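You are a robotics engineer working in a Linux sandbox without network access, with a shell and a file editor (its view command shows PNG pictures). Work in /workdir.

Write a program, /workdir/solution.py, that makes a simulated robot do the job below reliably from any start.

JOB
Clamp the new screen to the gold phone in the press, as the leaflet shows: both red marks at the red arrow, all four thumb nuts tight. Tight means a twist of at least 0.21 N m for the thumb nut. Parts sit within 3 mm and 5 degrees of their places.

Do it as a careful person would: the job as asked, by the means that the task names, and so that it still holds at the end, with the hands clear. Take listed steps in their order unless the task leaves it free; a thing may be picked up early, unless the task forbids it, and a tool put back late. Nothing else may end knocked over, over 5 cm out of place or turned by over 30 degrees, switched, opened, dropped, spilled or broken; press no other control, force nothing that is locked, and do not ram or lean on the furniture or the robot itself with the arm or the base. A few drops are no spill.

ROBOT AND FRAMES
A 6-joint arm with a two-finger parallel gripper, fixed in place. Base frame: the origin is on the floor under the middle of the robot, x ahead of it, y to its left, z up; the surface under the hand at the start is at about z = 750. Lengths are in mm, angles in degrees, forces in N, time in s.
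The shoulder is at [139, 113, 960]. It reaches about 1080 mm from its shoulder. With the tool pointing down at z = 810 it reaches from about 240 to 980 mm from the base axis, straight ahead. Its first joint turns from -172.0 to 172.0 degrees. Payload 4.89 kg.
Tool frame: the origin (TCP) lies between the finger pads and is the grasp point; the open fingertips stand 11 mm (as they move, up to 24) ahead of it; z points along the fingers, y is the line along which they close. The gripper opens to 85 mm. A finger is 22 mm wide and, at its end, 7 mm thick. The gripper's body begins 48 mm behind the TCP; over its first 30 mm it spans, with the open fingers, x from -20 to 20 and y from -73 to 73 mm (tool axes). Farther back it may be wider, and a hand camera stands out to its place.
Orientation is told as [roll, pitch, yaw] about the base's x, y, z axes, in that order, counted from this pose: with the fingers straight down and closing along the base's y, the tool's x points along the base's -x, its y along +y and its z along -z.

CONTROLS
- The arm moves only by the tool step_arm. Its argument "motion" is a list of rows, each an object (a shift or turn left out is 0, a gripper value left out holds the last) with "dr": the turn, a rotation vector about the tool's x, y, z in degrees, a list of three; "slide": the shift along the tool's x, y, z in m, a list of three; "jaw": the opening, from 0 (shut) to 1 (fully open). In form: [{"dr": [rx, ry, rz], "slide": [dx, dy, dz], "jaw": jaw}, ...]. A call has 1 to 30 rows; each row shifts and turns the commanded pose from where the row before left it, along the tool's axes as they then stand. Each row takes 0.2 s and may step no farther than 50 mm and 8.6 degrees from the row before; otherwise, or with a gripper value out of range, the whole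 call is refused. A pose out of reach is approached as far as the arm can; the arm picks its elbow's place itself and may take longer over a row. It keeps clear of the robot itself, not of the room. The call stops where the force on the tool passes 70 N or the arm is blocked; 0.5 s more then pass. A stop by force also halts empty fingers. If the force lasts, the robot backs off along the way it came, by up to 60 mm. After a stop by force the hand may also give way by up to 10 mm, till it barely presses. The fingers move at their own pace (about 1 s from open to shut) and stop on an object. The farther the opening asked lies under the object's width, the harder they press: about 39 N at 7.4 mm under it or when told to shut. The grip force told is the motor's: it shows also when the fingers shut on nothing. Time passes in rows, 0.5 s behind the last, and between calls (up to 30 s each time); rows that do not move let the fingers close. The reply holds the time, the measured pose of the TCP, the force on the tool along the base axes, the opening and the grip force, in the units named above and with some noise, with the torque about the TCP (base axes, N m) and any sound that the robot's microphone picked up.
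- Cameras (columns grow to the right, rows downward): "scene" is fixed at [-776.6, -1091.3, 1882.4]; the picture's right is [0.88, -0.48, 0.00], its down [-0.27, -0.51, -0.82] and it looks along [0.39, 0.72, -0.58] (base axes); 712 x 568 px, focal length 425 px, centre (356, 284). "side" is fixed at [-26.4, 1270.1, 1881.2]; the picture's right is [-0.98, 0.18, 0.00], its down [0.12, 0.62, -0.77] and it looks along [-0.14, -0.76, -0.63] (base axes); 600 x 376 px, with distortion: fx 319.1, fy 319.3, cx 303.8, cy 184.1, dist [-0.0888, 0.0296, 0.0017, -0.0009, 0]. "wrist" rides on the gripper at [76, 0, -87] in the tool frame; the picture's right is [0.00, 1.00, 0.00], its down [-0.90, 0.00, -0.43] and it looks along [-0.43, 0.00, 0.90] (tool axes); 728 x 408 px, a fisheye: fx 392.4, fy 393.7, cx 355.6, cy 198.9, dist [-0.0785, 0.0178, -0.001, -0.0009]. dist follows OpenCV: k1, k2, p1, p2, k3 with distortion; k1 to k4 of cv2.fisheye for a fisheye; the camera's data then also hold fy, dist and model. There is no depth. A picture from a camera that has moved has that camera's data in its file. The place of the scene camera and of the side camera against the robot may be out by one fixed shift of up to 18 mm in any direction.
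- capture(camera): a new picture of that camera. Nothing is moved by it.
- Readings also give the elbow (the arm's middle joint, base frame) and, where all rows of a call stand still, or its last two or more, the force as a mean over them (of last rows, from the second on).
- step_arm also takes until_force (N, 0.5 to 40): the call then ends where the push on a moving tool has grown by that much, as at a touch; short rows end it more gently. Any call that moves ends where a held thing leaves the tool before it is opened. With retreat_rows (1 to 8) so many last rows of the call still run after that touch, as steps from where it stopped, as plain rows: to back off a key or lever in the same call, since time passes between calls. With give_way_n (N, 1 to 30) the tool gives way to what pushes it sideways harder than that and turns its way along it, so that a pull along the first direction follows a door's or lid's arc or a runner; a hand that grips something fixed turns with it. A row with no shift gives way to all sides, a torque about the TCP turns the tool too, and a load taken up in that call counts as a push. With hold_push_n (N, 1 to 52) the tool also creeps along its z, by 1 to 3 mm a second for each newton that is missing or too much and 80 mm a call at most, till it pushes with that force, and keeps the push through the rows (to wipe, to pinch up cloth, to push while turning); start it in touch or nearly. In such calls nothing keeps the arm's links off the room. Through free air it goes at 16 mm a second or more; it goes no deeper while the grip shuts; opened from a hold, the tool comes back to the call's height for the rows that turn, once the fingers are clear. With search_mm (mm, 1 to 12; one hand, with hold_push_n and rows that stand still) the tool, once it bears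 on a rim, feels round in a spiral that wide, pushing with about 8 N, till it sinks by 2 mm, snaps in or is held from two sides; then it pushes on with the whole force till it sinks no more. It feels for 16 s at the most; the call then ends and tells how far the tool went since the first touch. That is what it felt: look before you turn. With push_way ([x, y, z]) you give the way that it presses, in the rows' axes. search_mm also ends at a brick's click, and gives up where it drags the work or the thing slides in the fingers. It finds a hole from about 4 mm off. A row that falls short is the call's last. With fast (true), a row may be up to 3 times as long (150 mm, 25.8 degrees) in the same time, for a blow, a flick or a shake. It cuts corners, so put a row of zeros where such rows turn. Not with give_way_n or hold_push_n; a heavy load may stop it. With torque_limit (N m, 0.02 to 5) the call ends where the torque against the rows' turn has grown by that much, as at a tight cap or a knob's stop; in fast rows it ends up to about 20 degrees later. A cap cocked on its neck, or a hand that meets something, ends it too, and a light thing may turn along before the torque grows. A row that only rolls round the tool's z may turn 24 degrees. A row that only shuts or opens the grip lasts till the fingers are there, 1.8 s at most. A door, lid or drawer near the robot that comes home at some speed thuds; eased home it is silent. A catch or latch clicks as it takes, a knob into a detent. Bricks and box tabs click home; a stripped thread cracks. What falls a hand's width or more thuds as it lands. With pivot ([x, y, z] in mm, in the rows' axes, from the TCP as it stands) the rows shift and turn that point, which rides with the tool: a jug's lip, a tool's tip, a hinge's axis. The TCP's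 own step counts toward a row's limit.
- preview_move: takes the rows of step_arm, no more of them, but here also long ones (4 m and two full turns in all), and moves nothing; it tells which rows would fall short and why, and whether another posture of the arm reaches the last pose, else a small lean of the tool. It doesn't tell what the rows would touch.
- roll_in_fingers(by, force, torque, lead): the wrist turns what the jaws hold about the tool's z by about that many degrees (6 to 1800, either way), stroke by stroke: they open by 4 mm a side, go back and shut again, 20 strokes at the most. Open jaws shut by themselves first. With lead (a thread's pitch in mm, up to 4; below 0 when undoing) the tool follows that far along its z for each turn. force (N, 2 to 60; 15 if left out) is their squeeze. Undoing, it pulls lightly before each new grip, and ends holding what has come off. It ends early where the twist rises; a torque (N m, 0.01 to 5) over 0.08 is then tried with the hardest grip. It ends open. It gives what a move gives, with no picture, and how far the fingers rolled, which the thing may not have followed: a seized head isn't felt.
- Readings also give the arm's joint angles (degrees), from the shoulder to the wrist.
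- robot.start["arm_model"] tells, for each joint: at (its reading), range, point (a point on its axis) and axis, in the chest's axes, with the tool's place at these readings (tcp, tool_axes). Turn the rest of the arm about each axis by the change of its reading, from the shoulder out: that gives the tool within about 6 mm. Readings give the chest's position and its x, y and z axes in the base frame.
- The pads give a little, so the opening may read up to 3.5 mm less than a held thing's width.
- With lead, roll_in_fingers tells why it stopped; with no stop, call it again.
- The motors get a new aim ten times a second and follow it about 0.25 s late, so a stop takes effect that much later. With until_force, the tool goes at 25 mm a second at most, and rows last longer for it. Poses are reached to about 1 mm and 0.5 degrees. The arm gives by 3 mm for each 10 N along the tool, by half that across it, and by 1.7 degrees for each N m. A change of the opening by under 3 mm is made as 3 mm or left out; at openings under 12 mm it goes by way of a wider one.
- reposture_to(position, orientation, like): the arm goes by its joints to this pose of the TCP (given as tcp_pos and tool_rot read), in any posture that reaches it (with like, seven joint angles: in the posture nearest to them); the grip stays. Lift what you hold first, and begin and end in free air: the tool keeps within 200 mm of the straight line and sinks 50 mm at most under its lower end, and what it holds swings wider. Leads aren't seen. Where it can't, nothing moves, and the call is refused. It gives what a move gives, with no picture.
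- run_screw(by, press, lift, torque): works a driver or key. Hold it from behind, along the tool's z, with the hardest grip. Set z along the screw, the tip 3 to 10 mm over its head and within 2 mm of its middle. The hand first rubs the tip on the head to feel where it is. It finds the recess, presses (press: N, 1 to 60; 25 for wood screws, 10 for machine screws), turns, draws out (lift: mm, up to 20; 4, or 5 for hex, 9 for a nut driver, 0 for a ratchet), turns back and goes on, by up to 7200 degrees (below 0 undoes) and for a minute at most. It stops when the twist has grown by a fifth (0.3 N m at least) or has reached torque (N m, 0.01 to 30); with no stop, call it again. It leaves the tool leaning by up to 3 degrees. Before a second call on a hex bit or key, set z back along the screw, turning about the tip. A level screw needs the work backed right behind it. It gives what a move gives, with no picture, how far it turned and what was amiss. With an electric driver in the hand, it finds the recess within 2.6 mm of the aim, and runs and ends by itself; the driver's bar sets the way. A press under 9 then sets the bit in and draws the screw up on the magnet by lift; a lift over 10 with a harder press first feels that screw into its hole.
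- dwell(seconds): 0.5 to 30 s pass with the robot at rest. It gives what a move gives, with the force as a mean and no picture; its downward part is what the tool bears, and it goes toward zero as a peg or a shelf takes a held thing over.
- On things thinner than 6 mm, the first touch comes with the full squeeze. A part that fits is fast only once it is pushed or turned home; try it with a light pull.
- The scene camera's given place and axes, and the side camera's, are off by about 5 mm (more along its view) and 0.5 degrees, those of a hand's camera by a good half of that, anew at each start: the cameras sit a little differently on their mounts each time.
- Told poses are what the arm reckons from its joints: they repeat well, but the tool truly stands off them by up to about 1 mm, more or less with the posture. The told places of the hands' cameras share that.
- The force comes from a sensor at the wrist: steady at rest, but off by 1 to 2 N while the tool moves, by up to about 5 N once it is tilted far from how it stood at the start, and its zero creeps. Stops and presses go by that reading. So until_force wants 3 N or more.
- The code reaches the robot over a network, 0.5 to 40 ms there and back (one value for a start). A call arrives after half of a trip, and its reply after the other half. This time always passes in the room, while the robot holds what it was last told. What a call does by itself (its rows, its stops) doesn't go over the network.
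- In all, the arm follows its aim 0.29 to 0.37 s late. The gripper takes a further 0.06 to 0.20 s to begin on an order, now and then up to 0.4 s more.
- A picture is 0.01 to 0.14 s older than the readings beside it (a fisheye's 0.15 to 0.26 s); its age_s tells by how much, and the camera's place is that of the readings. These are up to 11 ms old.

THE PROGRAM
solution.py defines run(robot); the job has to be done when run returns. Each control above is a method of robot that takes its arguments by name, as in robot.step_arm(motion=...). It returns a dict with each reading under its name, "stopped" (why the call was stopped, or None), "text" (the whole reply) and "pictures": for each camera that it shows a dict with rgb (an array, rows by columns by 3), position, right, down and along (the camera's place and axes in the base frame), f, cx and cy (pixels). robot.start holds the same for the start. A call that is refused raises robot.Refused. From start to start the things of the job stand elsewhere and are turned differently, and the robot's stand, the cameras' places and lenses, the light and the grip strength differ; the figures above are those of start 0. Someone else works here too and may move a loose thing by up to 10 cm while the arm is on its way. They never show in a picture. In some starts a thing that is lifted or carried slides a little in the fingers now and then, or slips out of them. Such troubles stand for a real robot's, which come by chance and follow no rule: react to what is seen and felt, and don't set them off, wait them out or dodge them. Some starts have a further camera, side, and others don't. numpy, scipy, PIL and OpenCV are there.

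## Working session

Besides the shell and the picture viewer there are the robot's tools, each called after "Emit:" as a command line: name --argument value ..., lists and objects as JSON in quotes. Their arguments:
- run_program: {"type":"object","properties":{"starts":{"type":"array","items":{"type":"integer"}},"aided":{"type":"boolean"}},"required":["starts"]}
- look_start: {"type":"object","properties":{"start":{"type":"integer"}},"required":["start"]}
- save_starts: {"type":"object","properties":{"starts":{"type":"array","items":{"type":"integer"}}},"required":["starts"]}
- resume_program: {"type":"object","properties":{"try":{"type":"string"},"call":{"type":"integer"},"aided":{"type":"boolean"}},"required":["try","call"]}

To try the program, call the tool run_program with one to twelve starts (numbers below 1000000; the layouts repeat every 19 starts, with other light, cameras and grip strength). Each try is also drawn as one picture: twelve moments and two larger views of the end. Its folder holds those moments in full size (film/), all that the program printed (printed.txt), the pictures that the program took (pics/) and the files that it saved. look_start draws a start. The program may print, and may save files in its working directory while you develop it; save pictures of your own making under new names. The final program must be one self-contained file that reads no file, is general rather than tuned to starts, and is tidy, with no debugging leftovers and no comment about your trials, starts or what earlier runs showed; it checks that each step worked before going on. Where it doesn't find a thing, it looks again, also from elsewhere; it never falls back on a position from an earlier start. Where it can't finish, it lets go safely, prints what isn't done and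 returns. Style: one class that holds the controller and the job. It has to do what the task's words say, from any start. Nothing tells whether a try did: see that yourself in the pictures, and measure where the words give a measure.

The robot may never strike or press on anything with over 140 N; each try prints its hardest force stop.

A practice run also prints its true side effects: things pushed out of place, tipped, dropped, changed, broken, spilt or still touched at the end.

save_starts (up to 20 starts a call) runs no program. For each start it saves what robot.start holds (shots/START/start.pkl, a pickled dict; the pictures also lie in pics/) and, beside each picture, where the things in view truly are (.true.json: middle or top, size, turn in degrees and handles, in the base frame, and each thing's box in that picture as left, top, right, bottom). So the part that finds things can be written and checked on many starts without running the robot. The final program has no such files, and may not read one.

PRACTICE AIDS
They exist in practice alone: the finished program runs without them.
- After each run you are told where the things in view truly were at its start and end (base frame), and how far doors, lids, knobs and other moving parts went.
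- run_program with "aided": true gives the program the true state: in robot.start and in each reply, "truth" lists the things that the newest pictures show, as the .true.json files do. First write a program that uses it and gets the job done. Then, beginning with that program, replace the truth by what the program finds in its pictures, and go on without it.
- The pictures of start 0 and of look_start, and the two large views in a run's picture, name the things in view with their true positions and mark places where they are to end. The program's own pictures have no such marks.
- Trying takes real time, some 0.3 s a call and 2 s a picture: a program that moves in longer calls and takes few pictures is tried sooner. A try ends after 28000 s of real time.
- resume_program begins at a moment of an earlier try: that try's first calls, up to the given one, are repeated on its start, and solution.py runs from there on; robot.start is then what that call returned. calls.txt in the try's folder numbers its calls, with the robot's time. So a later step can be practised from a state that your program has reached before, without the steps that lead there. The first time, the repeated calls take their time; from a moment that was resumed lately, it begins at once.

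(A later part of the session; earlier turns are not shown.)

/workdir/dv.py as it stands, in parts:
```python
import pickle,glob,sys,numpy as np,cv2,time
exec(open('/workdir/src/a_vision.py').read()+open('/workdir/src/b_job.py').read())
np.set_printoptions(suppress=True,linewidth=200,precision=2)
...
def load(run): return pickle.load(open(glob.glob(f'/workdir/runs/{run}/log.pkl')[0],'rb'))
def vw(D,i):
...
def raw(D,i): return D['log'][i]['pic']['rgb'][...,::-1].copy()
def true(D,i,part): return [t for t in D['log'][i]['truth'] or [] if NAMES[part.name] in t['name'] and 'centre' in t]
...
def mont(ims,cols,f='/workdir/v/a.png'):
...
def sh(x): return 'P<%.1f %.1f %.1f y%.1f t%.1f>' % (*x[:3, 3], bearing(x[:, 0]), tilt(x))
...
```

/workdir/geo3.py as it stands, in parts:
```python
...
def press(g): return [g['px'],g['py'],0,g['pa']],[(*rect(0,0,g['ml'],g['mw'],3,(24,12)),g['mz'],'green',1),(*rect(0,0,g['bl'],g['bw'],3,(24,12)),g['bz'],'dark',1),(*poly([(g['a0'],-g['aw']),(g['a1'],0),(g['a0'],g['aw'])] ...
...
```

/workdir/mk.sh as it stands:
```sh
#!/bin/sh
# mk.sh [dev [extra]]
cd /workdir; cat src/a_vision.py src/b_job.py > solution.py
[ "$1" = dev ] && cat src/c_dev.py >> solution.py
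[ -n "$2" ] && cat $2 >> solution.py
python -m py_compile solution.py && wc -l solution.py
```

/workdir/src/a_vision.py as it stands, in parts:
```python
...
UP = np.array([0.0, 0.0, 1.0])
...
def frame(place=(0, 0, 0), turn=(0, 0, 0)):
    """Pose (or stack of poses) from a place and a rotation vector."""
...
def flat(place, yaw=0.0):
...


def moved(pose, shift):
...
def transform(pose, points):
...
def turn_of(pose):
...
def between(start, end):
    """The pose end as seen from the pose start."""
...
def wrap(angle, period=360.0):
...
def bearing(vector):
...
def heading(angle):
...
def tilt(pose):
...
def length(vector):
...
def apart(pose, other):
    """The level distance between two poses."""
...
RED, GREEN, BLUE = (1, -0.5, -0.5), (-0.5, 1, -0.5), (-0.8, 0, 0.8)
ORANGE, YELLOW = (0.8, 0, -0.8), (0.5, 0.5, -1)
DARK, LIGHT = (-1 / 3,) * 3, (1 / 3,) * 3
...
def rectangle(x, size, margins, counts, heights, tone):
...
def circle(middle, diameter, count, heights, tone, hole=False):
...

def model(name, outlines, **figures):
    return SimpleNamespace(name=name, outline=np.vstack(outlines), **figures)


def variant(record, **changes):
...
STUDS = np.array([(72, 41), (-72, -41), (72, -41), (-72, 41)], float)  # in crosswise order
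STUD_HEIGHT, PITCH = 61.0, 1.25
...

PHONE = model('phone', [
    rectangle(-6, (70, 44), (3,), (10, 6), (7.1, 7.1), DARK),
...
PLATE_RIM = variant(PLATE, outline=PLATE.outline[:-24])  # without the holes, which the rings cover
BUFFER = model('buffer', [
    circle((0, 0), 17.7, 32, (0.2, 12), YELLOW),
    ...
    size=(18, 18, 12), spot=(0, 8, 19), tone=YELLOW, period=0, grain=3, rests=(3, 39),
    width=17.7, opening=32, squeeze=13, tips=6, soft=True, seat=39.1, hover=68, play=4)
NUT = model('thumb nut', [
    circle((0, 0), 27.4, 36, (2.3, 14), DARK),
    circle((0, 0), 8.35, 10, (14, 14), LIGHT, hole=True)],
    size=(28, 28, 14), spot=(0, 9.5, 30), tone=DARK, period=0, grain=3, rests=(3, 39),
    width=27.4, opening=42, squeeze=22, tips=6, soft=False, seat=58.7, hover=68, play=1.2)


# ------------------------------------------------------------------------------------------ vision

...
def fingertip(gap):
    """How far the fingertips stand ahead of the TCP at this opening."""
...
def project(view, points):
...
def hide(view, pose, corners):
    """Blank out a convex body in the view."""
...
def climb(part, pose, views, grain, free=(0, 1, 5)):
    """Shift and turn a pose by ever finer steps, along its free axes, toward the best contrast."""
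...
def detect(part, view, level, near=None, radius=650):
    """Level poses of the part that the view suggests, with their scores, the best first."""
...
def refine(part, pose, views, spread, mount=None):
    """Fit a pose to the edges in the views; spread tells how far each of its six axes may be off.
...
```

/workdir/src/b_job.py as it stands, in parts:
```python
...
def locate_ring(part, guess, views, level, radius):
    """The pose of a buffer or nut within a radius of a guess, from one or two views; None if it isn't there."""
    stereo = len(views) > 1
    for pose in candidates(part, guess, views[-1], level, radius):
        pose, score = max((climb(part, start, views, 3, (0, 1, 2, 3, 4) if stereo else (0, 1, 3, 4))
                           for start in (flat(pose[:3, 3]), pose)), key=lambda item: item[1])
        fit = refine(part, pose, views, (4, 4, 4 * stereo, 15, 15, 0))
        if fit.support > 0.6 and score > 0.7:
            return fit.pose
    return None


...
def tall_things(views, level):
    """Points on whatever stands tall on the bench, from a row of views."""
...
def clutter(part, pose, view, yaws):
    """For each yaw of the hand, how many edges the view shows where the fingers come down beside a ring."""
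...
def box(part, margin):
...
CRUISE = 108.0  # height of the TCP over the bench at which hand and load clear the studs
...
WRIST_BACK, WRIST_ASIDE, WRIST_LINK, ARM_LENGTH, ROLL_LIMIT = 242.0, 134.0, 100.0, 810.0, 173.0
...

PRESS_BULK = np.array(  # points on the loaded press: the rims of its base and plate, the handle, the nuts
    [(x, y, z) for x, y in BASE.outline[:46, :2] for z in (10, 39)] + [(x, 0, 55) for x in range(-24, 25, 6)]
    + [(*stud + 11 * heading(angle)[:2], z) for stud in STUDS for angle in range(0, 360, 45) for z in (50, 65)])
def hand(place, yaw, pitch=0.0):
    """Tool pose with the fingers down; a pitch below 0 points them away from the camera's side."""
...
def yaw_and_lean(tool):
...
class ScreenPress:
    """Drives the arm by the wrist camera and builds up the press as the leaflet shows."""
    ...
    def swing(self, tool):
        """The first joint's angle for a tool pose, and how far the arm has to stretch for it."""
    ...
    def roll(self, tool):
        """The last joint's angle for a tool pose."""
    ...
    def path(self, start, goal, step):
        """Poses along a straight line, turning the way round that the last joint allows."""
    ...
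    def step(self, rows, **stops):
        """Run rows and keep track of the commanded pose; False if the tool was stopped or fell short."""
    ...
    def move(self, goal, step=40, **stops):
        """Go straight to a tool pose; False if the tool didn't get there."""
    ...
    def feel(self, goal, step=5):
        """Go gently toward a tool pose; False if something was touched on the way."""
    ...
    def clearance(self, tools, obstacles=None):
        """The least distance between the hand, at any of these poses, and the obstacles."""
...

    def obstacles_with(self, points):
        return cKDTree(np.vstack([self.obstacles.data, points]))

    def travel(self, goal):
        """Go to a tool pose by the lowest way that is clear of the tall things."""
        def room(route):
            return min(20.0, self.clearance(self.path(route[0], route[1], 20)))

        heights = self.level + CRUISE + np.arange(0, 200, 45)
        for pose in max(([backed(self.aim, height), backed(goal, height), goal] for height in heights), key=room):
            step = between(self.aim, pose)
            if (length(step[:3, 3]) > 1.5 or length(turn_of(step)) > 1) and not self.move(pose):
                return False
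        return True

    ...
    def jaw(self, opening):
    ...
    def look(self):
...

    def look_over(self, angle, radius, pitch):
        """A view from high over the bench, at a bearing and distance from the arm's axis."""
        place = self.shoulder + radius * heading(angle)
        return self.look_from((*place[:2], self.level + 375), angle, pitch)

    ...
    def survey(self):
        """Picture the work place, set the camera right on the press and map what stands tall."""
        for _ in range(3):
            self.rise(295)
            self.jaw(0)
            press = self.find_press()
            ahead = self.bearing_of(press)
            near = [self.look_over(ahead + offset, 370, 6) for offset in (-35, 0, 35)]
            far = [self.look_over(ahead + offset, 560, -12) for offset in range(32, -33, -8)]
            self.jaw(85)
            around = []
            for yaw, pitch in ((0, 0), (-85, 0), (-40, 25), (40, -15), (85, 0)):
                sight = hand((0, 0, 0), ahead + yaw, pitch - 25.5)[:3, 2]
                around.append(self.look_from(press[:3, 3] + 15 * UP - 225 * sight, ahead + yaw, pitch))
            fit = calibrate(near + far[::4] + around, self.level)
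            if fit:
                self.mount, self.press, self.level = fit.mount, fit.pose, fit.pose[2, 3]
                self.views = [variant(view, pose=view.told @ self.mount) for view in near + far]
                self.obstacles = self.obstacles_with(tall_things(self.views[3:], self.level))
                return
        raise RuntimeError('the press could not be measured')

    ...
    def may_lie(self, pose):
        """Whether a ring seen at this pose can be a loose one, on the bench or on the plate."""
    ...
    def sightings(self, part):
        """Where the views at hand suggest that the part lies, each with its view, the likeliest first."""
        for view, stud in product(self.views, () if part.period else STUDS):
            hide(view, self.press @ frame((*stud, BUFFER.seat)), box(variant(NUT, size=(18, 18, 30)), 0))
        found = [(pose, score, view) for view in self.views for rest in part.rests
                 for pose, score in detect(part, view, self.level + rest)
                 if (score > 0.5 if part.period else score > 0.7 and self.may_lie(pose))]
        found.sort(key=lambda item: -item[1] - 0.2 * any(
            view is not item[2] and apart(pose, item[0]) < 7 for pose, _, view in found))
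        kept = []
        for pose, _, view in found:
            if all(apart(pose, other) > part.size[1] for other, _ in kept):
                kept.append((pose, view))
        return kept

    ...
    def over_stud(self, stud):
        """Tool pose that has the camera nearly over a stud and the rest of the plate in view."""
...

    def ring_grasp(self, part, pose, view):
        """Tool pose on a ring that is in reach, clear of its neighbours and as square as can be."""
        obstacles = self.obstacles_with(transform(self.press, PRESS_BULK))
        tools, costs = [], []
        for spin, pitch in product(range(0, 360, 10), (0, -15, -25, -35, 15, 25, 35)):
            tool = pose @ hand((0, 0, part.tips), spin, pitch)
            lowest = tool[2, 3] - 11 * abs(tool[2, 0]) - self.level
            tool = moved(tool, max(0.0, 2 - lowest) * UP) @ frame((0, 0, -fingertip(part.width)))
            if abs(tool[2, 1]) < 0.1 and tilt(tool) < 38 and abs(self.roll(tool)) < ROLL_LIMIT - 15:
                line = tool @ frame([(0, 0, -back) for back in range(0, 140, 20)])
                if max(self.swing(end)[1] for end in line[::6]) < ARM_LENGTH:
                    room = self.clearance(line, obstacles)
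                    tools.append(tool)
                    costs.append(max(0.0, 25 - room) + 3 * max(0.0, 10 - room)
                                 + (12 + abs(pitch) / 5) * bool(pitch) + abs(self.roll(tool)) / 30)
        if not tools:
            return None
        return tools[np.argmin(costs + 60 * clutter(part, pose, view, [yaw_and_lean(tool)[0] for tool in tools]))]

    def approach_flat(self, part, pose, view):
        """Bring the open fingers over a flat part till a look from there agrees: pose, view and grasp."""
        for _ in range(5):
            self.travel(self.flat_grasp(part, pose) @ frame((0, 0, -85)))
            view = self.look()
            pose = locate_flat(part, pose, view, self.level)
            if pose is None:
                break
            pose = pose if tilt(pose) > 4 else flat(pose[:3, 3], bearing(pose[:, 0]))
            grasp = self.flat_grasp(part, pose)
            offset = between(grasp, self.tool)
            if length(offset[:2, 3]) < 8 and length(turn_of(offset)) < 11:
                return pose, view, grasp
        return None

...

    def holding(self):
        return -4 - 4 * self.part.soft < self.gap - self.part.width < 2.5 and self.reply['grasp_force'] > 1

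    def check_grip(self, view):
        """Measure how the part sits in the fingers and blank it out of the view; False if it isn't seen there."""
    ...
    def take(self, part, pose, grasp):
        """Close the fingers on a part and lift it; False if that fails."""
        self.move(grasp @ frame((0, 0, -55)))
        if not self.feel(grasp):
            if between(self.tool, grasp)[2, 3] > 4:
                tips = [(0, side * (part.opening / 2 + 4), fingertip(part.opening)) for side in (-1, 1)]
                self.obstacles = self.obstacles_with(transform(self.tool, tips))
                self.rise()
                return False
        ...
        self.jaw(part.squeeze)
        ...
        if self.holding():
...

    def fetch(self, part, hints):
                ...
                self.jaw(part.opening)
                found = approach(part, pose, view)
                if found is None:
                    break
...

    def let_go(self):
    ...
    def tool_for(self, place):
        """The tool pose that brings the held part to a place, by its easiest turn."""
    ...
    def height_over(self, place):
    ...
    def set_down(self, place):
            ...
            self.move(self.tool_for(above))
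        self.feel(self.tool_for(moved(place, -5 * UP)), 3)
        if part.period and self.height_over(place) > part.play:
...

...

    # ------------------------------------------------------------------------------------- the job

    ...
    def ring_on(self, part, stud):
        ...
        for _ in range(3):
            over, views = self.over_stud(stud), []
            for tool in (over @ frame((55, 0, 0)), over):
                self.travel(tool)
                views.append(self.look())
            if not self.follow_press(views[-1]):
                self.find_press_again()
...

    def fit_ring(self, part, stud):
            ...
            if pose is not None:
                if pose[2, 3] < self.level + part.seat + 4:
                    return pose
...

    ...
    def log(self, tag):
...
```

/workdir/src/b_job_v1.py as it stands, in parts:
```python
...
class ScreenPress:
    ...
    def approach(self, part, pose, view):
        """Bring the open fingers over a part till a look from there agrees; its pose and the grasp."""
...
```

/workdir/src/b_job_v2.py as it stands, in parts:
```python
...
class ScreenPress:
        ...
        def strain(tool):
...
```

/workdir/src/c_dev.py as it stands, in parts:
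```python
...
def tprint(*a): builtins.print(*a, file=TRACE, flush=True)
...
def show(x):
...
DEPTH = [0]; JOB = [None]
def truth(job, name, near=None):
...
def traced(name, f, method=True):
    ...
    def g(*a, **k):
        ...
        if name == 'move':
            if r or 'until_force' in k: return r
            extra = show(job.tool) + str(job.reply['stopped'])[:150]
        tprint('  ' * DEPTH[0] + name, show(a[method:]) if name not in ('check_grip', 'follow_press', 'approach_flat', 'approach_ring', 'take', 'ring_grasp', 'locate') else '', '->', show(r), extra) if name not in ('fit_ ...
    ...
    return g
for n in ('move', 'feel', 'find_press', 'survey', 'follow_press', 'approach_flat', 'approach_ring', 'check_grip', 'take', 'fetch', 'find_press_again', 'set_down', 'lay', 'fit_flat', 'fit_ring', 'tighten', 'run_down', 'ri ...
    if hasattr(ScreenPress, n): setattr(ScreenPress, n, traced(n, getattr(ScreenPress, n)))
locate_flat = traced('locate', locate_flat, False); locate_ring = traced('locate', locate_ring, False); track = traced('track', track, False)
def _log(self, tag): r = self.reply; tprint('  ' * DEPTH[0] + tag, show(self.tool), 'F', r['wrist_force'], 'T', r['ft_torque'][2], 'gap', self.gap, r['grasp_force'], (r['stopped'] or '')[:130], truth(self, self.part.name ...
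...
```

View /workdir/v/a.png

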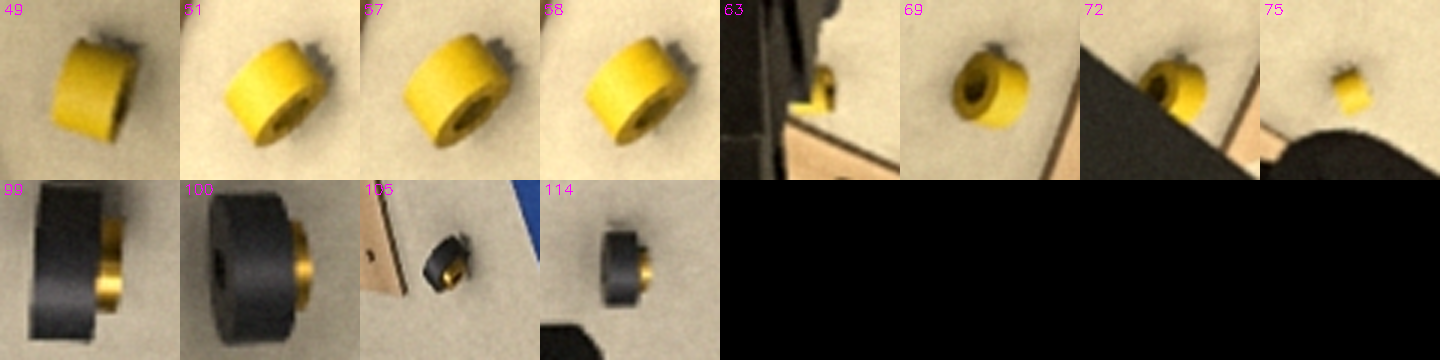

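```bash
cd /workdir && python - <<'E'
a=open('src/a_vision.py').read()
def rep(old,new):
    global a
    assert a.count(old)==1,old
    a=a.replace(old,new)
rep('''def model(name''','''def roller(span, diameter, axis, tone):
    """A cylinder that lies along x, with its axis at this height."""
    rim = np.array([heading(angle)[:2] for angle in np.linspace(45, 135, 7)]) * diameter / 2
    ends = [(x, y, way, 0, z) for x, way in zip(span, (-1, 1)) for y, z in rim]
    sides = [(x, way * 0.483 * diameter, 0, way, 0.13 * diameter)
             for x in np.arange(span[0] + 1.5, span[1] - 1, 1.5) for way in (-1, 1)]
    return np.array([(*row[:4], axis - row[4], axis + row[4], *tone) for row in ends + sides])


def model(name''')
rep('''BUFFER = model('buffer', [''','''BUFFER_ON_EDGE = model('buffer', [
    roller((-6, 6), 17.7, 8.85, YELLOW)],
    size=(12, 18, 17.7), spot=(0, 9, 19), tone=YELLOW, period=180, grain=2, rests=(2, 39))
NUT_ON_EDGE = model('thumb nut', [
    roller((-3.5, 7.5), 27.4, 13.7, DARK),
    roller((-7.5, -3.5), 16, 13.7, ORANGE)[np.r_[:7, 14:16]]],
    size=(15, 28, 27.4), spot=(2, 14, 24), tone=DARK, period=360, grain=2, rests=(2, 39))
COLLAR_UP = model('collar', [circle((0, 0), 16, 16, (11, 14), ORANGE)])
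BUFFER = model('buffer', [''')
rep("width=17.7, opening=32, squeeze=13, tips=6, soft=True, seat=39.1, hover=68, play=4)","width=17.7, opening=32, squeeze=14.5, tips=6, soft=True, seat=39.1, hover=68, play=15, on_edge=BUFFER_ON_EDGE)")
rep("seat=58.7, hover=68, play=1.2)","seat=58.7, hover=68, play=1.2, on_edge=NUT_ON_EDGE)")
open('src/a_vision.py','w').write(a)
E
cat > t12.py <<'E'
from dv import *
for run,part in (('029_start7',BUFFER),('029_start4',NUT)):
    D=load(run); E=part.on_edge
    for i,l in enumerate(D['log']):
        T=[t for t in true(D,i,part) if t['tilt']>60]
        if not T: continue
        v=vw(D,i); c=np.array(T[0]['centre'],float); u=project(v,c[None])[0]; d=length(c-v.pose[:3,3])
        if not(10<u[0]<718 and 10<u[1]<398) or not np.isfinite(v.log[int(u[1]),int(u[0]),0]): continue
        t0=time.time(); F=detect(E,v,D['level']+2); t1=time.time()-t0
        g=flat((*c[:2],D['level']))
        mine=[(p,s) for p,s in F if apart(p,g)<12]
        oth=[round(s,2) for p,s in F if apart(p,g)>=12][:4]
        up=[round(s,2) for p,s in detect(part,v,D['level']+3) if apart(p,g)<15]
        o=''
        if mine:
            f=refine(E,mine[0][0],[v],(3,3,2,2,2,8)); o='%.2f %s sup %.2f'%(mine[0][1],sh(f.pose),f.support)
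        r=locate_ring(part,flat((*c[:2],D['level']+3)),[v],D['level'],0)
        print(run[-1],i,round(d),o,'others',oth,'upright',up,r is not None and sh(r),'%.1fs'%t1)
E
python t12.py 2>&1 | sed 's/np.float[0-9]*//g'
```

```text
7 49 232 0.98 P<549.3 -439.8 750.9 y66.6 t2.0> sup 0.82 others [(0.69), (0.46), (0.42), (0.42)] upright [(0.54)] False 0.2s
7 51 233 0.96 P<549.7 -439.5 750.4 y152.6 t2.7> sup 0.89 others [(0.91), (0.7), (0.43), (0.41)] upright [(0.53)] False 0.1s
7 57 221 0.96 P<549.5 -439.6 750.4 y152.2 t5.0> sup 0.93 others [(0.85), (0.48), (0.31), (0.3)] upright [(0.53)] False 0.1s
7 58 232 0.98 P<549.6 -439.1 750.9 y65.8 t0.8> sup 1.00 others [(0.74), (0.42), (0.38), (0.3)] upright [(0.53)] False 0.1s
7 67 307 0.94 P<550.5 -439.7 750.9 y60.1 t1.3> sup 1.00 others [(0.76), (0.75), (0.75), (0.53)] upright [(0.6)] P<547.3 -444.3 758.5 y-26.0 t76.4> 0.1s
7 69 307 0.94 P<550.9 -439.6 751.0 y57.0 t0.7> sup 1.00 others [(0.75), (0.75), (0.74), (0.68)] upright [(0.61)] P<547.2 -444.6 757.9 y-23.5 t74.4> 0.1s
7 71 307 0.94 P<550.8 -439.6 751.0 y59.8 t1.2> sup 1.00 others [(0.81), (0.8), (0.75), (0.6)] upright [(0.59)] P<547.7 -444.3 758.2 y-24.5 t73.9> 0.2s
7 74 307 0.95 P<550.4 -439.8 750.9 y61.6 t1.1> sup 1.00 others [(0.78), (0.75), (0.6), (0.47)] upright [(0.59)] False 0.1s
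7 76 499 0.80 P<548.5 -442.3 751.7 y159.6 t1.1> sup 0.54 others [(0.61), (0.47), (0.43), (0.32)] upright [(0.51)] False 0.1s
7 77 623 0.66 P<547.1 -438.3 754.7 y9.4 t2.0> sup 0.82 others [(0.81), (0.78), (0.74), (0.6)] upright [(0.47)] False 0.1s
7 78 398 0.84 P<550.2 -440.0 751.0 y57.7 t1.4> sup 0.96 others [(0.81), (0.77), (0.54), (0.53)] upright [(0.54)] False 0.1s
7 79 430 0.92 P<550.6 -439.2 751.1 y64.4 t0.5> sup 0.89 others [(0.89), (0.84), (0.68), (0.67)] upright [(0.59)] P<548.2 -444.6 759.6 y-20.6 t83.8> 0.2s
7 81 535 0.79 P<550.9 -440.1 751.7 y64.4 t4.1> sup 1.00 others [(0.88), (0.69), (0.52), (0.45)] upright [(0.49)] False 0.1s
7 83 549 0.81 P<548.1 -442.5 752.4 y151.1 t1.6> sup 0.75 others [(0.86), (0.41), (0.37), (0.34)] upright [(0.52)] False 0.1s
7 85 507 0.84 P<550.5 -438.6 751.7 y73.0 t5.0> sup 0.96 others [(0.86), (0.59), (0.45), (0.4)] upright [(0.52)] False 0.1s
7 86 413 0.81 P<549.5 -441.0 750.9 y134.3 t1.0> sup 0.79 others [(0.93), (0.85), (0.83), (0.63)] upright [(0.54)] False 0.1s
7 87 526 0.84 P<547.6 -441.9 752.2 y157.2 t1.7> sup 0.75 others [(0.87), (0.87), (0.71), (0.49)] upright [(0.53)] P<548.5 -443.5 759.3 y-17.5 t80.8> 0.1s
4 99 207  others [(0.71), (0.51), (0.47), (0.45)] upright [(0.43)] False 0.1s
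4 100 215 0.95 P<610.7 -448.7 750.5 y-133.6 t1.0> sup 0.89 others [(0.68), (0.49), (0.49), (0.48)] upright [(0.43)] False 0.2s
4 103 522 0.73 P<609.0 -447.3 752.3 y-136.2 t4.8> sup 0.77 others [(0.59), (0.59), (0.57), (0.53)] upright [(0.48)] False 0.2s
4 105 606  others [(0.6), (0.58), (0.57), (0.57)] upright [(0.49)] False 0.2s
4 106 441 0.74 P<606.5 -451.8 751.5 y43.9 t0.6> sup 0.71 others [(0.61), (0.51), (0.5), (0.5)] upright [(0.53)] False 0.2s
4 107 401 0.79 P<610.4 -447.7 751.4 y-134.0 t0.3> sup 0.69 others [(0.52), (0.46), (0.46), (0.41)] upright [(0.4)] False 0.2s
4 109 600 0.66 P<604.8 -451.4 751.8 y41.7 t3.3> sup 0.54 others [(0.73), (0.67), (0.59), (0.54)] upright [(0.51)] P<614.2 -444.2 763.1 y-42.0 t89.4> 0.2s
4 111 538  others [(0.66), (0.57), (0.52), (0.47)] upright [(0.32)] False 0.2s
4 113 579 0.70 P<604.6 -452.2 751.9 y40.8 t4.1> sup 0.71 others [(0.77), (0.54), (0.52), (0.46)] upright [(0.65)] P<614.8 -449.5 755.9 y-21.6 t41.5> 0.2s
4 114 425 0.86 P<609.3 -447.9 752.0 y-137.4 t0.6> sup 0.91 others [(0.7), (0.7), (0.52), (0.47)] upright [] False 0.2s
4 115 494 0.86 P<610.7 -447.1 751.7 y-132.2 t2.9> sup 0.91 others [(0.69), (0.52), (0.51), (0.51)] upright [(0.51)] False 0.2s
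```

```bash
cd /workdir && cat > t13.py <<'E'
from dv import *
ims=[]
for run,part,R in (('029_start7',BUFFER,range(75,81)),('029_start4',NUT,range(103,109))):
    D=load(run); E=part.on_edge; found=[]
    for i in R:
        v=vw(D,i)
        for st in STUDS: hide(v, D['press'] @ frame((*st, BUFFER.seat)), box(variant(NUT, size=(18, 18, 30)), 0))
        for p,s in detect(E,v,D['level']+2):
            if s>0.62: found.append((s,p,i,v))
    found.sort(key=lambda f:-f[0])
    for s,p,i,v in found[:12]:
        n=sum(apart(p,q)<8 for _,q,j,_ in found if j!=i)
        u=project(v,p[None,:3,3]+9*UP)[0]; x,y=u.round().astype(int)+20
        im=cv2.resize(np.pad(raw(D,i),((20,20),(20,20),(0,0)))[y-20:y+20,x-20:x+20],None,fx=3,fy=3,interpolation=cv2.INTER_CUBIC); cv2.putText(im,'%.2f n%d'%(s,n),(3,14),0,.5,(255,0,255),1); cv2.putText(im,'%d %d'%tuple(p[:2,3]),(3,114),0,.5,(255,0,255),1); ims.append(im)
    while len(ims)%12: ims.append(ims[0]*0)
mont(ims,12)
E
python t13.py
```

```text
(no output)
```

View /workdir/v/a.png

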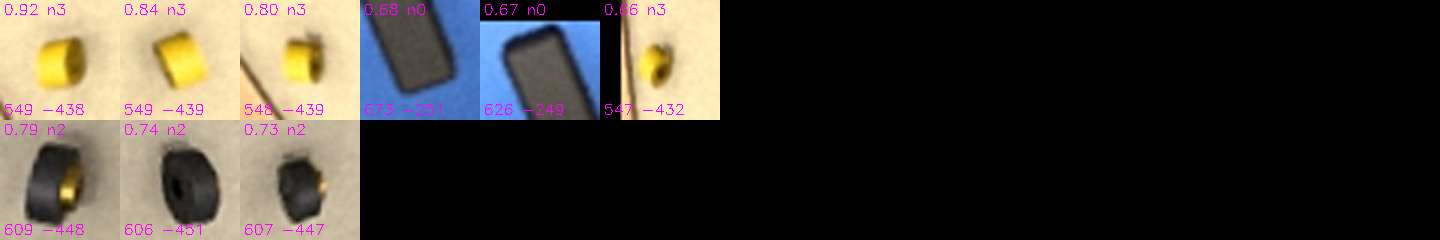

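```bash
cd /workdir && python - <<'E'
a=open('src/a_vision.py').read()
i=a.index("PHONE = model("); j=a.index("# ------------------------------------------------------------------------------------------ vision")
a=a[:i]+'''# Figures for handling: the width between the fingers, their opening and squeeze, the height of their
# tips on the part; its height in the press (seat) and before it is lowered (hover), how far beyond the
# seat it is aimed, with what push at most, and how far over the seat it may be let go (play).

PHONE = model('phone', [
    rectangle(-6, (70, 44), (3,), (10, 6), (7.1, 7.1), DARK),
    rectangle(0, (115, 50.4), (8,), (14, 6), (7.1, 7.1), BLUE),
    rectangle(53, (7, 24), (2.5, 3), (2, 7), (7.1, 7.1), RED)],
    size=(124, 59, 9), spot=(53, 7.1, 14), tone=RED, period=360, grain=3, rests=(16, 0), fallen=(),
    width=59, opening=72, squeeze=54, tips=1.5, soft=False, seat=15.4, hover=32, beyond=5, push=4, play=6)
SCREEN = model('screen', [
    rectangle(0, (119.3, 54.3), (8,), (16, 8), (0, 2.6), DARK),
    rectangle(53, (7.5, 24.5), (2.5, 3), (2, 8), (2.6, 2.6), RED),
    circle((-53.5, 0), 7.2, 8, (2.6, 2.6), LIGHT)],
    size=(119.3, 54.3, 2.6), spot=(53, 2.6, 14), tone=RED, period=360, grain=3, rests=(16, 0), fallen=(),
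    width=54.3, opening=68, squeeze=51, tips=-0.7, soft=False, seat=22.5, hover=36, beyond=3, push=4, play=7)
PAD = model('foam pad', [
    rectangle(0, (123.5, 58.6), (8,), (18, 12), (0, 8), ORANGE)],
    size=(123.5, 58.6, 8), spot=(0, 8, 70), tone=ORANGE, period=180, grain=8, rests=(16, 0), fallen=(),
    width=58.6, opening=72, squeeze=50, tips=1.5, soft=True, seat=25.1, hover=38, beyond=3, push=4, play=6)
PLATE = model('pressure plate', [
    rectangle(0, (172, 106), (4,), (16, 12), (0, 6), BLUE),
    rectangle(0, (52, 18), (5,), (6, 3), (6, 28), np.negative(BLUE)),
    *[circle(stud, 10, 6, (0, 6), BLUE, hole=True) for stud in STUDS]],
    size=(172, 106, 6), spot=(0, 6, 120), tone=BLUE, period=180, grain=12, rests=(0,), fallen=(),
    width=18, opening=40, squeeze=6, tips=9, soft=False, seat=33.1, hover=68, beyond=3, push=10, play=6)
PLATE_RIM = variant(PLATE, outline=PLATE.outline[:-24])  # without the holes, which the rings cover

# The ways a fallen ring may lie; ring is its own pose in such a shape.
BUFFER_ON_EDGE = model('buffer', [
    roller((-6, 6), 17.7, 8.85, YELLOW)],
    size=(12, 18, 17.7), spot=(0, 9, 19), tone=YELLOW, period=180, grain=2, ring=frame((-6, 0, 8.85), (0, 90, 0)))
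NUT_ON_EDGE = model('thumb nut', [
    roller((-3.5, 7.5), 27.4, 13.7, DARK),
    roller((-7.5, -3.5), 16, 13.7, ORANGE)[np.r_[:7, 14:16]]],
    size=(15, 28, 27.4), spot=(2, 14, 24), tone=DARK, period=360, grain=2, ring=frame((-7, 0, 13.7), (0, 90, 0)))
NUT_OVERTURNED = model('thumb nut', [
    circle((0, 0), 27.4, 30, (0, 11), DARK),
    circle((0, 0), 16, 14, (11, 15), ORANGE)],
    size=(28, 28, 15), spot=(0, 6, 34), tone=DARK, period=0, grain=2, ring=frame((0, 0, 14), (0, 180, 0)))

BUFFER = model('buffer', [
    circle((0, 0), 17.7, 32, (0.2, 12), YELLOW),
    circle((0, 0), 8.9, 10, (12, 12), LIGHT, hole=True)],
    size=(18, 18, 12), spot=(0, 8, 19), tone=YELLOW, period=0, grain=3, rests=(3, 39), fallen=(BUFFER_ON_EDGE,),
    width=17.7, opening=32, squeeze=14.5, tips=6, soft=True, seat=39.1, hover=68, beyond=-4, push=8, play=14)
NUT = model('thumb nut', [
    circle((0, 0), 27.4, 36, (2.3, 14), DARK),
    circle((0, 0), 8.35, 10, (14, 14), LIGHT, hole=True)],
    size=(28, 28, 14), spot=(0, 9.5, 30), tone=DARK, period=0, grain=3, rests=(3, 39),
    fallen=(NUT_ON_EDGE, NUT_OVERTURNED),
    width=27.4, opening=42, squeeze=22, tips=6, soft=False, seat=58.7, hover=68, beyond=5, push=4, play=1.2)


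'''+a[j:]
open('src/a_vision.py','w').write(a)

s=open('src/b_job.py').read()
def rep(old,new):
    global s
    assert s.count(old)==1,old
    s=s.replace(old,new)
def sub(start,end,new):
    global s
    i=s.index(start); j=s.index(end,i); s=s[:i]+new+s[j:]
rep("if fit.support > 0.6 and score > 0.7:\n            return fit.pose\n    return None\n",'''if fit.support > 0.6 and score > 0.7 and tilt(fit.pose) < 40:
            return fit.pose
    return None


def locate_fallen(part, guess, views, level):
    """The shape and pose of a ring that lies on its edge or upside down near a guess; None if there is none."""
    found = [(shape, *climb(shape, pose @ flat((0, 0, 0), turn), views, 3, (0, 1, 2, 5)))
             for shape, rest in product(part.fallen, part.rests)
             for pose, _ in detect(shape, views[-1], level + rest, guess[:3, 3], 60)[:3]
             for turn in range(0, shape.period or 90, 90)]
    for shape, pose, score in sorted(found, key=lambda item: -item[2])[:3]:
        fit = refine(shape, pose, views, (3, 3, 3, 3, 3, 8 * bool(shape.period)))
        if fit.support > 0.6 and score > 0.75:
            return shape, fit.pose
    return None
''')
rep('''        found = [(pose, score, view) for view in self.views for rest in part.rests
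                 for pose, score in detect(part, view, self.level + rest)
''','''        found = [(pose, score - 0.5 * (shape is not part), view)
                 for view, shape, rest in product(self.views, (part, *part.fallen), part.rests)
                 for pose, score in detect(shape, view, self.level + rest)
''')
rep('''    def travel(self, goal):''','''    def strain(self, tool):
        """How ill it suits the arm to come down on a tool pose beside the press; infinite if it can't."""
        line = tool @ frame([(0, 0, -back) for back in range(0, 140, 20)])
        if abs(self.roll(tool)) > ROLL_LIMIT - 15 or max(self.swing(end)[1] for end in line[::6]) > ARM_LENGTH:
            return np.inf
        room = min(self.clearance(line), self.clearance(between(self.press, line), PRESS_BULK))
        return max(0.0, 25 - room) + 3 * max(0.0, 10 - room) + abs(self.roll(tool)) / 30

    def travel(self, goal):''')
rep('''    def obstacles_with(self, points):
        return cKDTree(np.vstack([self.obstacles.data, points]))
''','''    def avoid(self, points):
        self.obstacles = cKDTree(np.vstack([self.obstacles.data, points]))
''')
rep("self.obstacles = self.obstacles_with(tall_things(self.views[3:], self.level))","self.avoid(tall_things(self.views[3:], self.level))")
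rep("self.obstacles = self.obstacles_with(transform(self.tool, tips))","self.avoid(transform(self.tool, tips))")
rep("PRESS_BULK = np.array(","PRESS_BULK = cKDTree(")
rep('''    def look_over(self''','''    def look_twice(self, tool):
        """Two views of what lies under the camera at a tool pose, the second from that pose."""
        views = []
        for shift in (55, 0):
            self.travel(tool @ frame((shift, 0, 0)))
            views.append(self.look())
        return views

    def look_over(self''')
sub('    def ring_grasp(','    def approach_flat(','''    def ring_grasp(self, part, pose, view):
        """Tool pose on a ring that is in reach, clear of its neighbours and as square as can be."""
        floor = max(self.level, transform(pose, box(part, -2))[:, 2].min() - 1)
        tools, costs = [], []
        for spin, pitch in product(range(0, 360, 10), (0, -15, -25, -35, 15, 25, 35, 60, 75, 90, 145)):
            deeper = 4 * (pitch > 35)
            tool = pose @ hand((0, 0, part.tips + deeper / 3), spin, pitch) @ frame((0, 0, deeper))
            lowest = tool[2, 3] - 11 * abs(tool[2, 0]) - floor
            tool = moved(tool, max(0.0, 2 - lowest) * UP) @ frame((0, 0, -fingertip(part.width)))
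            if abs(tool[2, 1]) < 0.1 and tool[2, 2] < 0 and tilt(tool) < 38:
                tools.append(tool)
                costs.append(self.strain(tool) + (12 + abs(pitch) / 5) * bool(pitch))
        if not np.isfinite(costs).any():
            return None
        return tools[np.argmin(costs + 60 * clutter(part, pose, view, [yaw_and_lean(tool)[0] for tool in tools]))]

''')
rep('''    def holding(self):''','''    def approach_fallen(self, part, pose):
        """Measure a ring that lies on its edge or upside down and get ready to grasp it: pose, view and grasp."""
        for _ in range(3 if part.fallen else 0):
            guess, top = pose, (*pose[:2, 3], self.level + CRUISE + 6)
            views = self.look_twice(min((hand(top, yaw) @ frame((-55, 0, 0)) for yaw in range(0, 360, 20)),
                                        key=self.strain))
            shape, pose = locate_fallen(part, guess, views, self.level) or (None, None)
            if shape is None or not self.may_lie(pose):
                break
            if apart(pose, guess) < 15:
                for turn in range(0, 360, shape.period or 360):
                    ring = flat(pose[:3, 3], bearing(pose[:, 0]) + turn) @ shape.ring
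                    grasp = self.ring_grasp(part, ring, views[-1])
                    if grasp is not None:
                        self.travel(grasp @ frame((0, 0, -70)))
                        return ring, views[-1], grasp
                break
        return None

    def holding(self):''')
rep("found = approach(part, pose, view)\n","found = approach(part, pose, view) or self.approach_fallen(part, pose)\n")
sub("        self.feel(self.tool_for(moved(place, -5 * UP)), 3)","    # ------------------------------------------------------------------------------------- the job",'''        goal = self.tool_for(moved(place, -part.beyond * UP))
        for _ in range(3):
            self.move(goal, 3, until_force=part.push)
            if part.period and self.height_over(place) > part.play:
                self.check_grip(self.look())
            if part.hover < STUD_HEIGHT or self.height_over(place) < part.play or not self.holding():
                break
            self.step([{'slide': [0, 0, 0]}] * 3, hold_push_n=4, search_mm=4)
            self.log('search')
            self.aim, goal = self.tool, moved(self.tool, min(0.0, -part.beyond - self.height_over(place)) * UP)
        return self.height_over(place) < part.play

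    def put_aside(self):
        """Set the held part down where it lay, a ring as upright as can be where the plate lay; place and view."""
        place = self.homes.get(self.part.name, self.homes.get(PLATE.name))
        if self.part.period:
            tool = self.tool_for(place)
        else:
            pitch = min(48.0, wrap(np.degrees(np.arctan2(self.grip[0, 2], -self.grip[2, 2])) - 60) + 60)
            tool = min((hand(place[:3, 3] + 8 * UP, yaw, pitch) @ frame((0, 0, -fingertip(self.gap)))
                        for yaw in range(0, 360, 15)), key=self.strain)
        self.travel(moved(tool, 30 * UP))
        for _ in range(3):
            self.feel(moved(tool, -6 * UP))
            if self.tool[2, 3] < tool[2, 3] + 6:
                break
        self.let_go()
        return flat(place[:3, 3], bearing(place[:, 0])), self.look()

''')
rep('''            over, views = self.over_stud(stud), []
            for tool in (over @ frame((55, 0, 0)), over):
                self.travel(tool)
                views.append(self.look())
''','''            over = self.over_stud(stud)
            views = self.look_twice(over)
''')
rep("if pose[2, 3] < self.level + part.seat + 4:","if pose[2, 3] < self.level + part.seat + 4 + 3 * part.soft:")
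rep("and not self.move(pose):","and not self.move(pose, pace):")
rep("        heights = self.level + CRUISE + np.arange(0, 200, 45)\n","        heights, pace = self.level + CRUISE + np.arange(0, 200, 45), 25 if self.part else 40\n")
open('src/b_job.py','w').write(s)
d=open('src/c_dev.py').read()
d=d.replace("'approach_flat', 'approach_ring', 'check_grip', 'take', 'fetch', 'find_press_again'","'approach_flat', 'approach_ring', 'approach_fallen', 'check_grip', 'take', 'fetch', 'find_press_again'")
d=d.replace("track = traced('track', track, False)","track = traced('track', track, False); locate_fallen = traced('locate', locate_fallen, False)")
d=d.replace("if r or 'until_force' in k: return r\n            extra = show(job.tool) + str(job.reply['stopped'])[:150]","if k.get('until_force', 4) > 4 or ('until_force' in k and a[2] == 3): tprint('  ' * DEPTH[0] + 'push', r, show(job.tool), 'gap', job.gap, truth(job, job.part.name, job.tool) if job.part else '')\n            if r or 'until_force' in k: return r\n            extra = show(job.tool) + str(job.reply['stopped'])[:150]")
open('src/c_dev.py','w').write(d)
E
cat > x_drop.py <<'E'

# dev: let every ring fall once on its way, and only put the nuts on
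import random
_thread = ScreenPress.thread
DROPPED = set()
def thread(self, stud):
    key = (self.part.name, stud)
    if key not in DROPPED:
        DROPPED.add(key)
        goal = self.over_stud(stud)
        share = random.uniform(0.15, 0.8)
        poses = self.path(self.aim, goal, 25)
        n = max(2, int(share * len(poses)))
        rows = [{'dr': turn_of(row).tolist(), 'slide': (row[:3, 3] / 1000).tolist()} for row in between(poses[:-1], poses[1:])][:min(30, n + 3)]
        if min(length(p[:2, 3] - self.press[:2, 3]) for p in poses[:n + 3]) > 0:
            rows[max(0, len(rows) - 4)]['jaw'] = (self.part.width + 8) / 85
            self.step(rows); self.jaw(self.part.squeeze)
            tprint('DROP', show(self.tool))
    return _thread(self, stud)
ScreenPress.thread = thread
ScreenPress.run_down = lambda self, stud, nut: self.spin(nut, 2)
ScreenPress.tighten = lambda self: None
E
./mk.sh dev x_drop.py
```

```text
1323 solution.py
```

Emit:
run_program --starts '[10,12,13,14]' --aided true

```text
start 10: the program ran to its end; ended at 2983 s after 1461 calls; force stops 8, the hardest at 76 N; side effects: none; picture: runs/030_start10/film.png
truly, at the start (base frame, mm): press base middle [570.0, -156.0, 781.0], turned -99.0 degrees; gold phone body middle [473.0, -18.0, 770.0], turned -94.0 degrees; new screen middle [480.0, 71.0, 767.0], turned -94.0 degrees; orange foam pad middle [601.0, 17.0, 770.0], turned -4.0 degrees; blue pressure plate middle [357.0, -232.0, 764.0], turned -176.0 degrees; yellow buffer middle [521.0, -283.0, 756.0], turned -97.0 degrees; yellow buffer middle [444.0, -388.0, 762.0], turned -117.0 degrees; yellow buffer middle [626.0, -378.0, 762.0], turned -167.0 degrees; yellow buffer middle [656.0, -263.0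, 756.0], turned -59.0 degrees; thumb nut middle [377.0, -454.0, 757.0], turned -129.0 degrees; thumb nut middle [518.0, -449.0, 763.0], turned -90.0 degrees; thumb nut middle [575.0, -450.0, 763.0], turned -90.0 degrees; thumb nut middle [705.0, -364.0, 757.0], turned -139.0 degrees; ribbed plywood board middle [524.0, 23.0, 758.0], turned -94.0 degrees; plywood peg board middle [547.0, -423.0, 755.0], turned -90.0 degrees; press leaflet middle [832.0, -86.0, 883.0], turned -82.0 degrees
truly, at the end (base frame, mm): press base middle [569.0, -156.0, 781.0], turned -99.0 degrees; gold phone body middle [569.0, -156.0, 770.0], turned -99.0 degrees; new screen middle [570.0, -156.0, 774.0], turned -100.0 degrees; orange foam pad middle [568.0, -157.0, 779.0], turned 81.0 degrees; blue pressure plate middle [569.0, -157.0, 797.0], turned -100.0 degrees; yellow buffer middle [632.0, -208.0, 795.0], turned -155.0 degrees; yellow buffer middle [491.0, -185.0, 795.0], turned -2.0 degrees; yellow buffer middle [646.0, -128.0, 795.0], turned 88.0 degrees; yellow buffer middle [504.0, -104.0, 795.0], turned -17.0 degrees; thumb nut middle [377.0, -454.0, 757.0], turned -129.0 degrees; thumb nut middle [518.0, -449.0, 763.0], turned -90.0 degrees; thumb nut middle [356.0, -230.0, 757.0], turned -82.0 degrees; thumb nut middle [777.0, -272.0, 763.0], turned 114.0 degrees; plywood peg board middle [547.0, -423.0, 755.0], turned -90.0 degrees; ribbed plywood board middle [433.0, 74.0, 758.0], turned -72.0 degrees; sim reader middle [511.0, -541.0, 765.0], turned -92.0 degrees
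Not done: thumb nut 1 is not on its stud.
END t=2983 real=3869 cpu=167

start 12: the program ran to its end; ended at 1168 s after 857 calls; force stops 0; side effects: none; picture: runs/030_start12/film.png
truly, at the start (base frame, mm): press base middle [658.0, -200.0, 781.0], turned -90.0 degrees; gold phone body middle [549.0, -59.0, 770.0], turned -99.0 degrees; new screen middle [562.0, 30.0, 767.0], turned -99.0 degrees; orange foam pad middle [679.0, -33.0, 770.0], turned -9.0 degrees; blue pressure plate middle [701.0, -338.0, 764.0], turned -89.0 degrees; yellow buffer middle [882.0, -514.0, 756.0], turned 73.0 degrees; yellow buffer middle [511.0, -259.0, 756.0], turned 21.0 degrees; yellow buffer middle [842.0, -414.0, 756.0], turned -16.0 degrees; yellow buffer middle [778.0, -84.0, 756.0], turned 159.0 degrees; thumb nut middle [450.0, -333.0, 757.0], turned -111.0 degrees; thumb nut middle [541.0, -499.0, 763.0], turned 34.0 degrees; thumb nut middle [632.0, -451.0, 763.0], turned 46.0 degrees; thumb nut middle [763.0, -507.0, 757.0], turned 122.0 degrees; pink cloth middle [545.0, 208.0, 772.0], its own corners [[503.0, 308.0, 751.0], [505.0, 222.0, 751.0], [607.0, 108.0, 751.0], [611.0, 238.0, 751.0]], 24% lying open; ribbed plywood board middle [602.0, -21.0, 758.0], turned -99.0 degrees
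truly, at the end (base frame, mm): press base middle [658.0, -199.0, 781.0], turned -90.0 degrees; gold phone body middle [658.0, -200.0, 770.0], turned -90.0 degrees; new screen middle [659.0, -200.0, 774.0], turned -90.0 degrees; orange foam pad middle [658.0, -200.0, 779.0], turned 90.0 degrees; blue pressure plate middle [658.0, -200.0, 797.0], turned -90.0 degrees; yellow buffer middle [586.0, -240.0, 795.0], turned 177.0 degrees; yellow buffer middle [730.0, -159.0, 795.0], turned -99.0 degrees; yellow buffer middle [730.0, -241.0, 795.0], turned -130.0 degrees; thumb nut middle [586.0, -158.0, 815.0], turned -127.0 degrees; thumb nut middle [730.0, -159.0, 815.0], turned -48.0 degrees; thumb nut middle [729.0, -241.0, 815.0], turned -143.0 degrees; thumb nut middle [585.0, -240.0, 815.0], turned -174.0 degrees; ribbed plywood board middle [602.0, -21.0, 758.0], turned -99.0 degrees; press leaflet middle [934.0, -155.0, 883.0], turned -94.0 degrees; plywood peg board middle [617.0, -488.0, 755.0], turned -92.0 degrees; pink cloth middle [545.0, 208.0, 772.0], its own corners [[503.0, 308.0, 751.0], [505.0, 222.0, 751.0], [607.0, 108.0, 751.0], [611.0, 238.0, 751.0]], 24% lying open
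END t=1168 real=1169 cpu=173

start 13: the program ran to its end; ended at 834 s after 611 calls; force stops 0; side effects: none; picture: runs/030_start13/film.png
truly, at the start (base frame, mm): press base middle [635.0, -306.0, 781.0], turned -95.0 degrees; gold phone body middle [536.0, -150.0, 770.0], turned -82.0 degrees; new screen middle [523.0, -61.0, 767.0], turned -82.0 degrees; orange foam pad middle [653.0, -88.0, 770.0], turned 8.0 degrees; blue pressure plate middle [613.0, -437.0, 764.0], turned -90.0 degrees; yellow buffer middle [543.0, -603.0, 762.0], turned -146.0 degrees; yellow buffer middle [446.0, -368.0, 756.0], turned -86.0 degrees; yellow buffer middle [355.0, -471.0, 756.0], turned 108.0 degrees; yellow buffer middle [459.0, -424.0, 756.0], turned 145.0 degrees; thumb nut middle [411.0, -677.0, 757.0], turned -64.0 degrees; thumb nut middle [562.0, -528.0, 763.0], turned 55.0 degrees; thumb nut middle [597.0, -600.0, 763.0], turned -2.0 degrees; thumb nut middle [781.0, -639.0, 757.0], turned -74.0 degrees
truly, at the end (base frame, mm): press base middle [635.0, -306.0, 781.0], turned -95.0 degrees; gold phone body middle [635.0, -307.0, 770.0], turned -95.0 degrees; new screen middle [635.0, -307.0, 774.0], turned -95.0 degrees; orange foam pad middle [635.0, -306.0, 779.0], turned 85.0 degrees; blue pressure plate middle [635.0, -306.0, 797.0], turned -95.0 degrees; yellow buffer middle [703.0, -353.0, 795.0], turned 86.0 degrees; yellow buffer middle [561.0, -292.0, 770.0], turned 13.0 degrees; yellow buffer middle [560.0, -341.0, 795.0], turned -169.0 degrees; yellow buffer middle [710.0, -271.0, 795.0], turned -82.0 degrees; thumb nut middle [411.0, -677.0, 757.0], turned -64.0 degrees; thumb nut middle [562.0, -528.0, 763.0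], turned 55.0 degrees; thumb nut middle [597.0, -600.0, 763.0], turned -2.0 degrees; thumb nut middle [780.0, -647.0, 757.0], turned -78.0 degrees; green swab tube middle [463.0, 600.0, 792.0], turned -90.0 degrees; yellow dust brush middle [378.0, 595.0, 799.0], turned -90.0 degrees; purple putty pot middle [433.0, 680.0, 778.0], turned -90.0 degrees
Not done: no buffer could be found and taken up.
END t=834 real=791 cpu=131

start 14: the program ran to its end; ended at 1340 s after 1008 calls; force stops 0; side effects: none; picture: runs/030_start14/film.png
truly, at the start (base frame, mm): press base middle [629.0, -296.0, 781.0], turned -87.0 degrees; gold phone body middle [508.0, -148.0, 770.0], turned -95.0 degrees; new screen middle [516.0, -58.0, 767.0], turned -95.0 degrees; orange foam pad middle [636.0, -115.0, 770.0], turned -5.0 degrees; blue pressure plate middle [401.0, -353.0, 764.0], turned -108.0 degrees; yellow buffer middle [778.0, -651.0, 756.0], turned 83.0 degrees; yellow buffer middle [356.0, -599.0, 756.0], turned -45.0 degrees; yellow buffer middle [638.0, -479.0, 756.0], turned -129.0 degrees; yellow buffer middle [663.0, -546.0, 762.0], turned -177.0 degrees; thumb nut middle [450.0, -558.0, 757.0], turned -37.0 degrees; thumb nut middle [573.0, -604.0, 763.0], turned -90.0 degrees; thumb nut middle [630.0, -604.0, 763.0], turned -90.0 degrees; thumb nut middle [698.0, -607.0, 764.0], turned -123.0 degrees; ribbed plywood board middle [559.0, -107.0, 758.0], turned -95.0 degrees; pink cloth middle [495.0, 108.0, 772.0], its own corners [[453.0, 208.0, 751.0], [455.0, 122.0, 751.0], [557.0, 8.0, 751.0], [561.0, 138.0, 751.0]], 24% lying open; press leaflet middle [868.0, -339.0, 883.0], turned -94.0 degrees
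truly, at the end (base frame, mm): press base middle [628.0, -295.0, 781.0], turned -86.0 degrees; gold phone body middle [629.0, -295.0, 770.0], turned -86.0 degrees; new screen middle [629.0, -295.0, 774.0], turned -87.0 degrees; orange foam pad middle [629.0, -295.0, 779.0], turned 94.0 degrees; blue pressure plate middle [628.0, -294.0, 797.0], turned -86.0 degrees; yellow buffer middle [560.0, -340.0, 795.0], turned -106.0 degrees; yellow buffer middle [703.0, -330.0, 795.0], turned 148.0 degrees; yellow buffer middle [697.0, -249.0, 795.0], turned 144.0 degrees; yellow buffer middle [554.0, -258.0, 795.0], turned -123.0 degrees; thumb nut middle [697.0, -249.0, 815.0], turned 98.0 degrees; thumb nut middle [627.0, -370.0, 757.0], turned -140.0 degrees; thumb nut middle [631.0, -477.0, 763.0], turned -119.0 degrees; thumb nut middle [559.0, -341.0, 815.0], turned 21.0 degrees; plywood peg board middle [604.0, -573.0, 755.0], turned -92.0 degrees; rear camera middle [673.0, -695.0, 766.0], turned -92.0 degrees; shield can middle [617.0, -693.0, 764.0], turned -92.0 degrees
Not done: no thumb nut could be found and taken up.
END t=1340 real=1376 cpu=185
```

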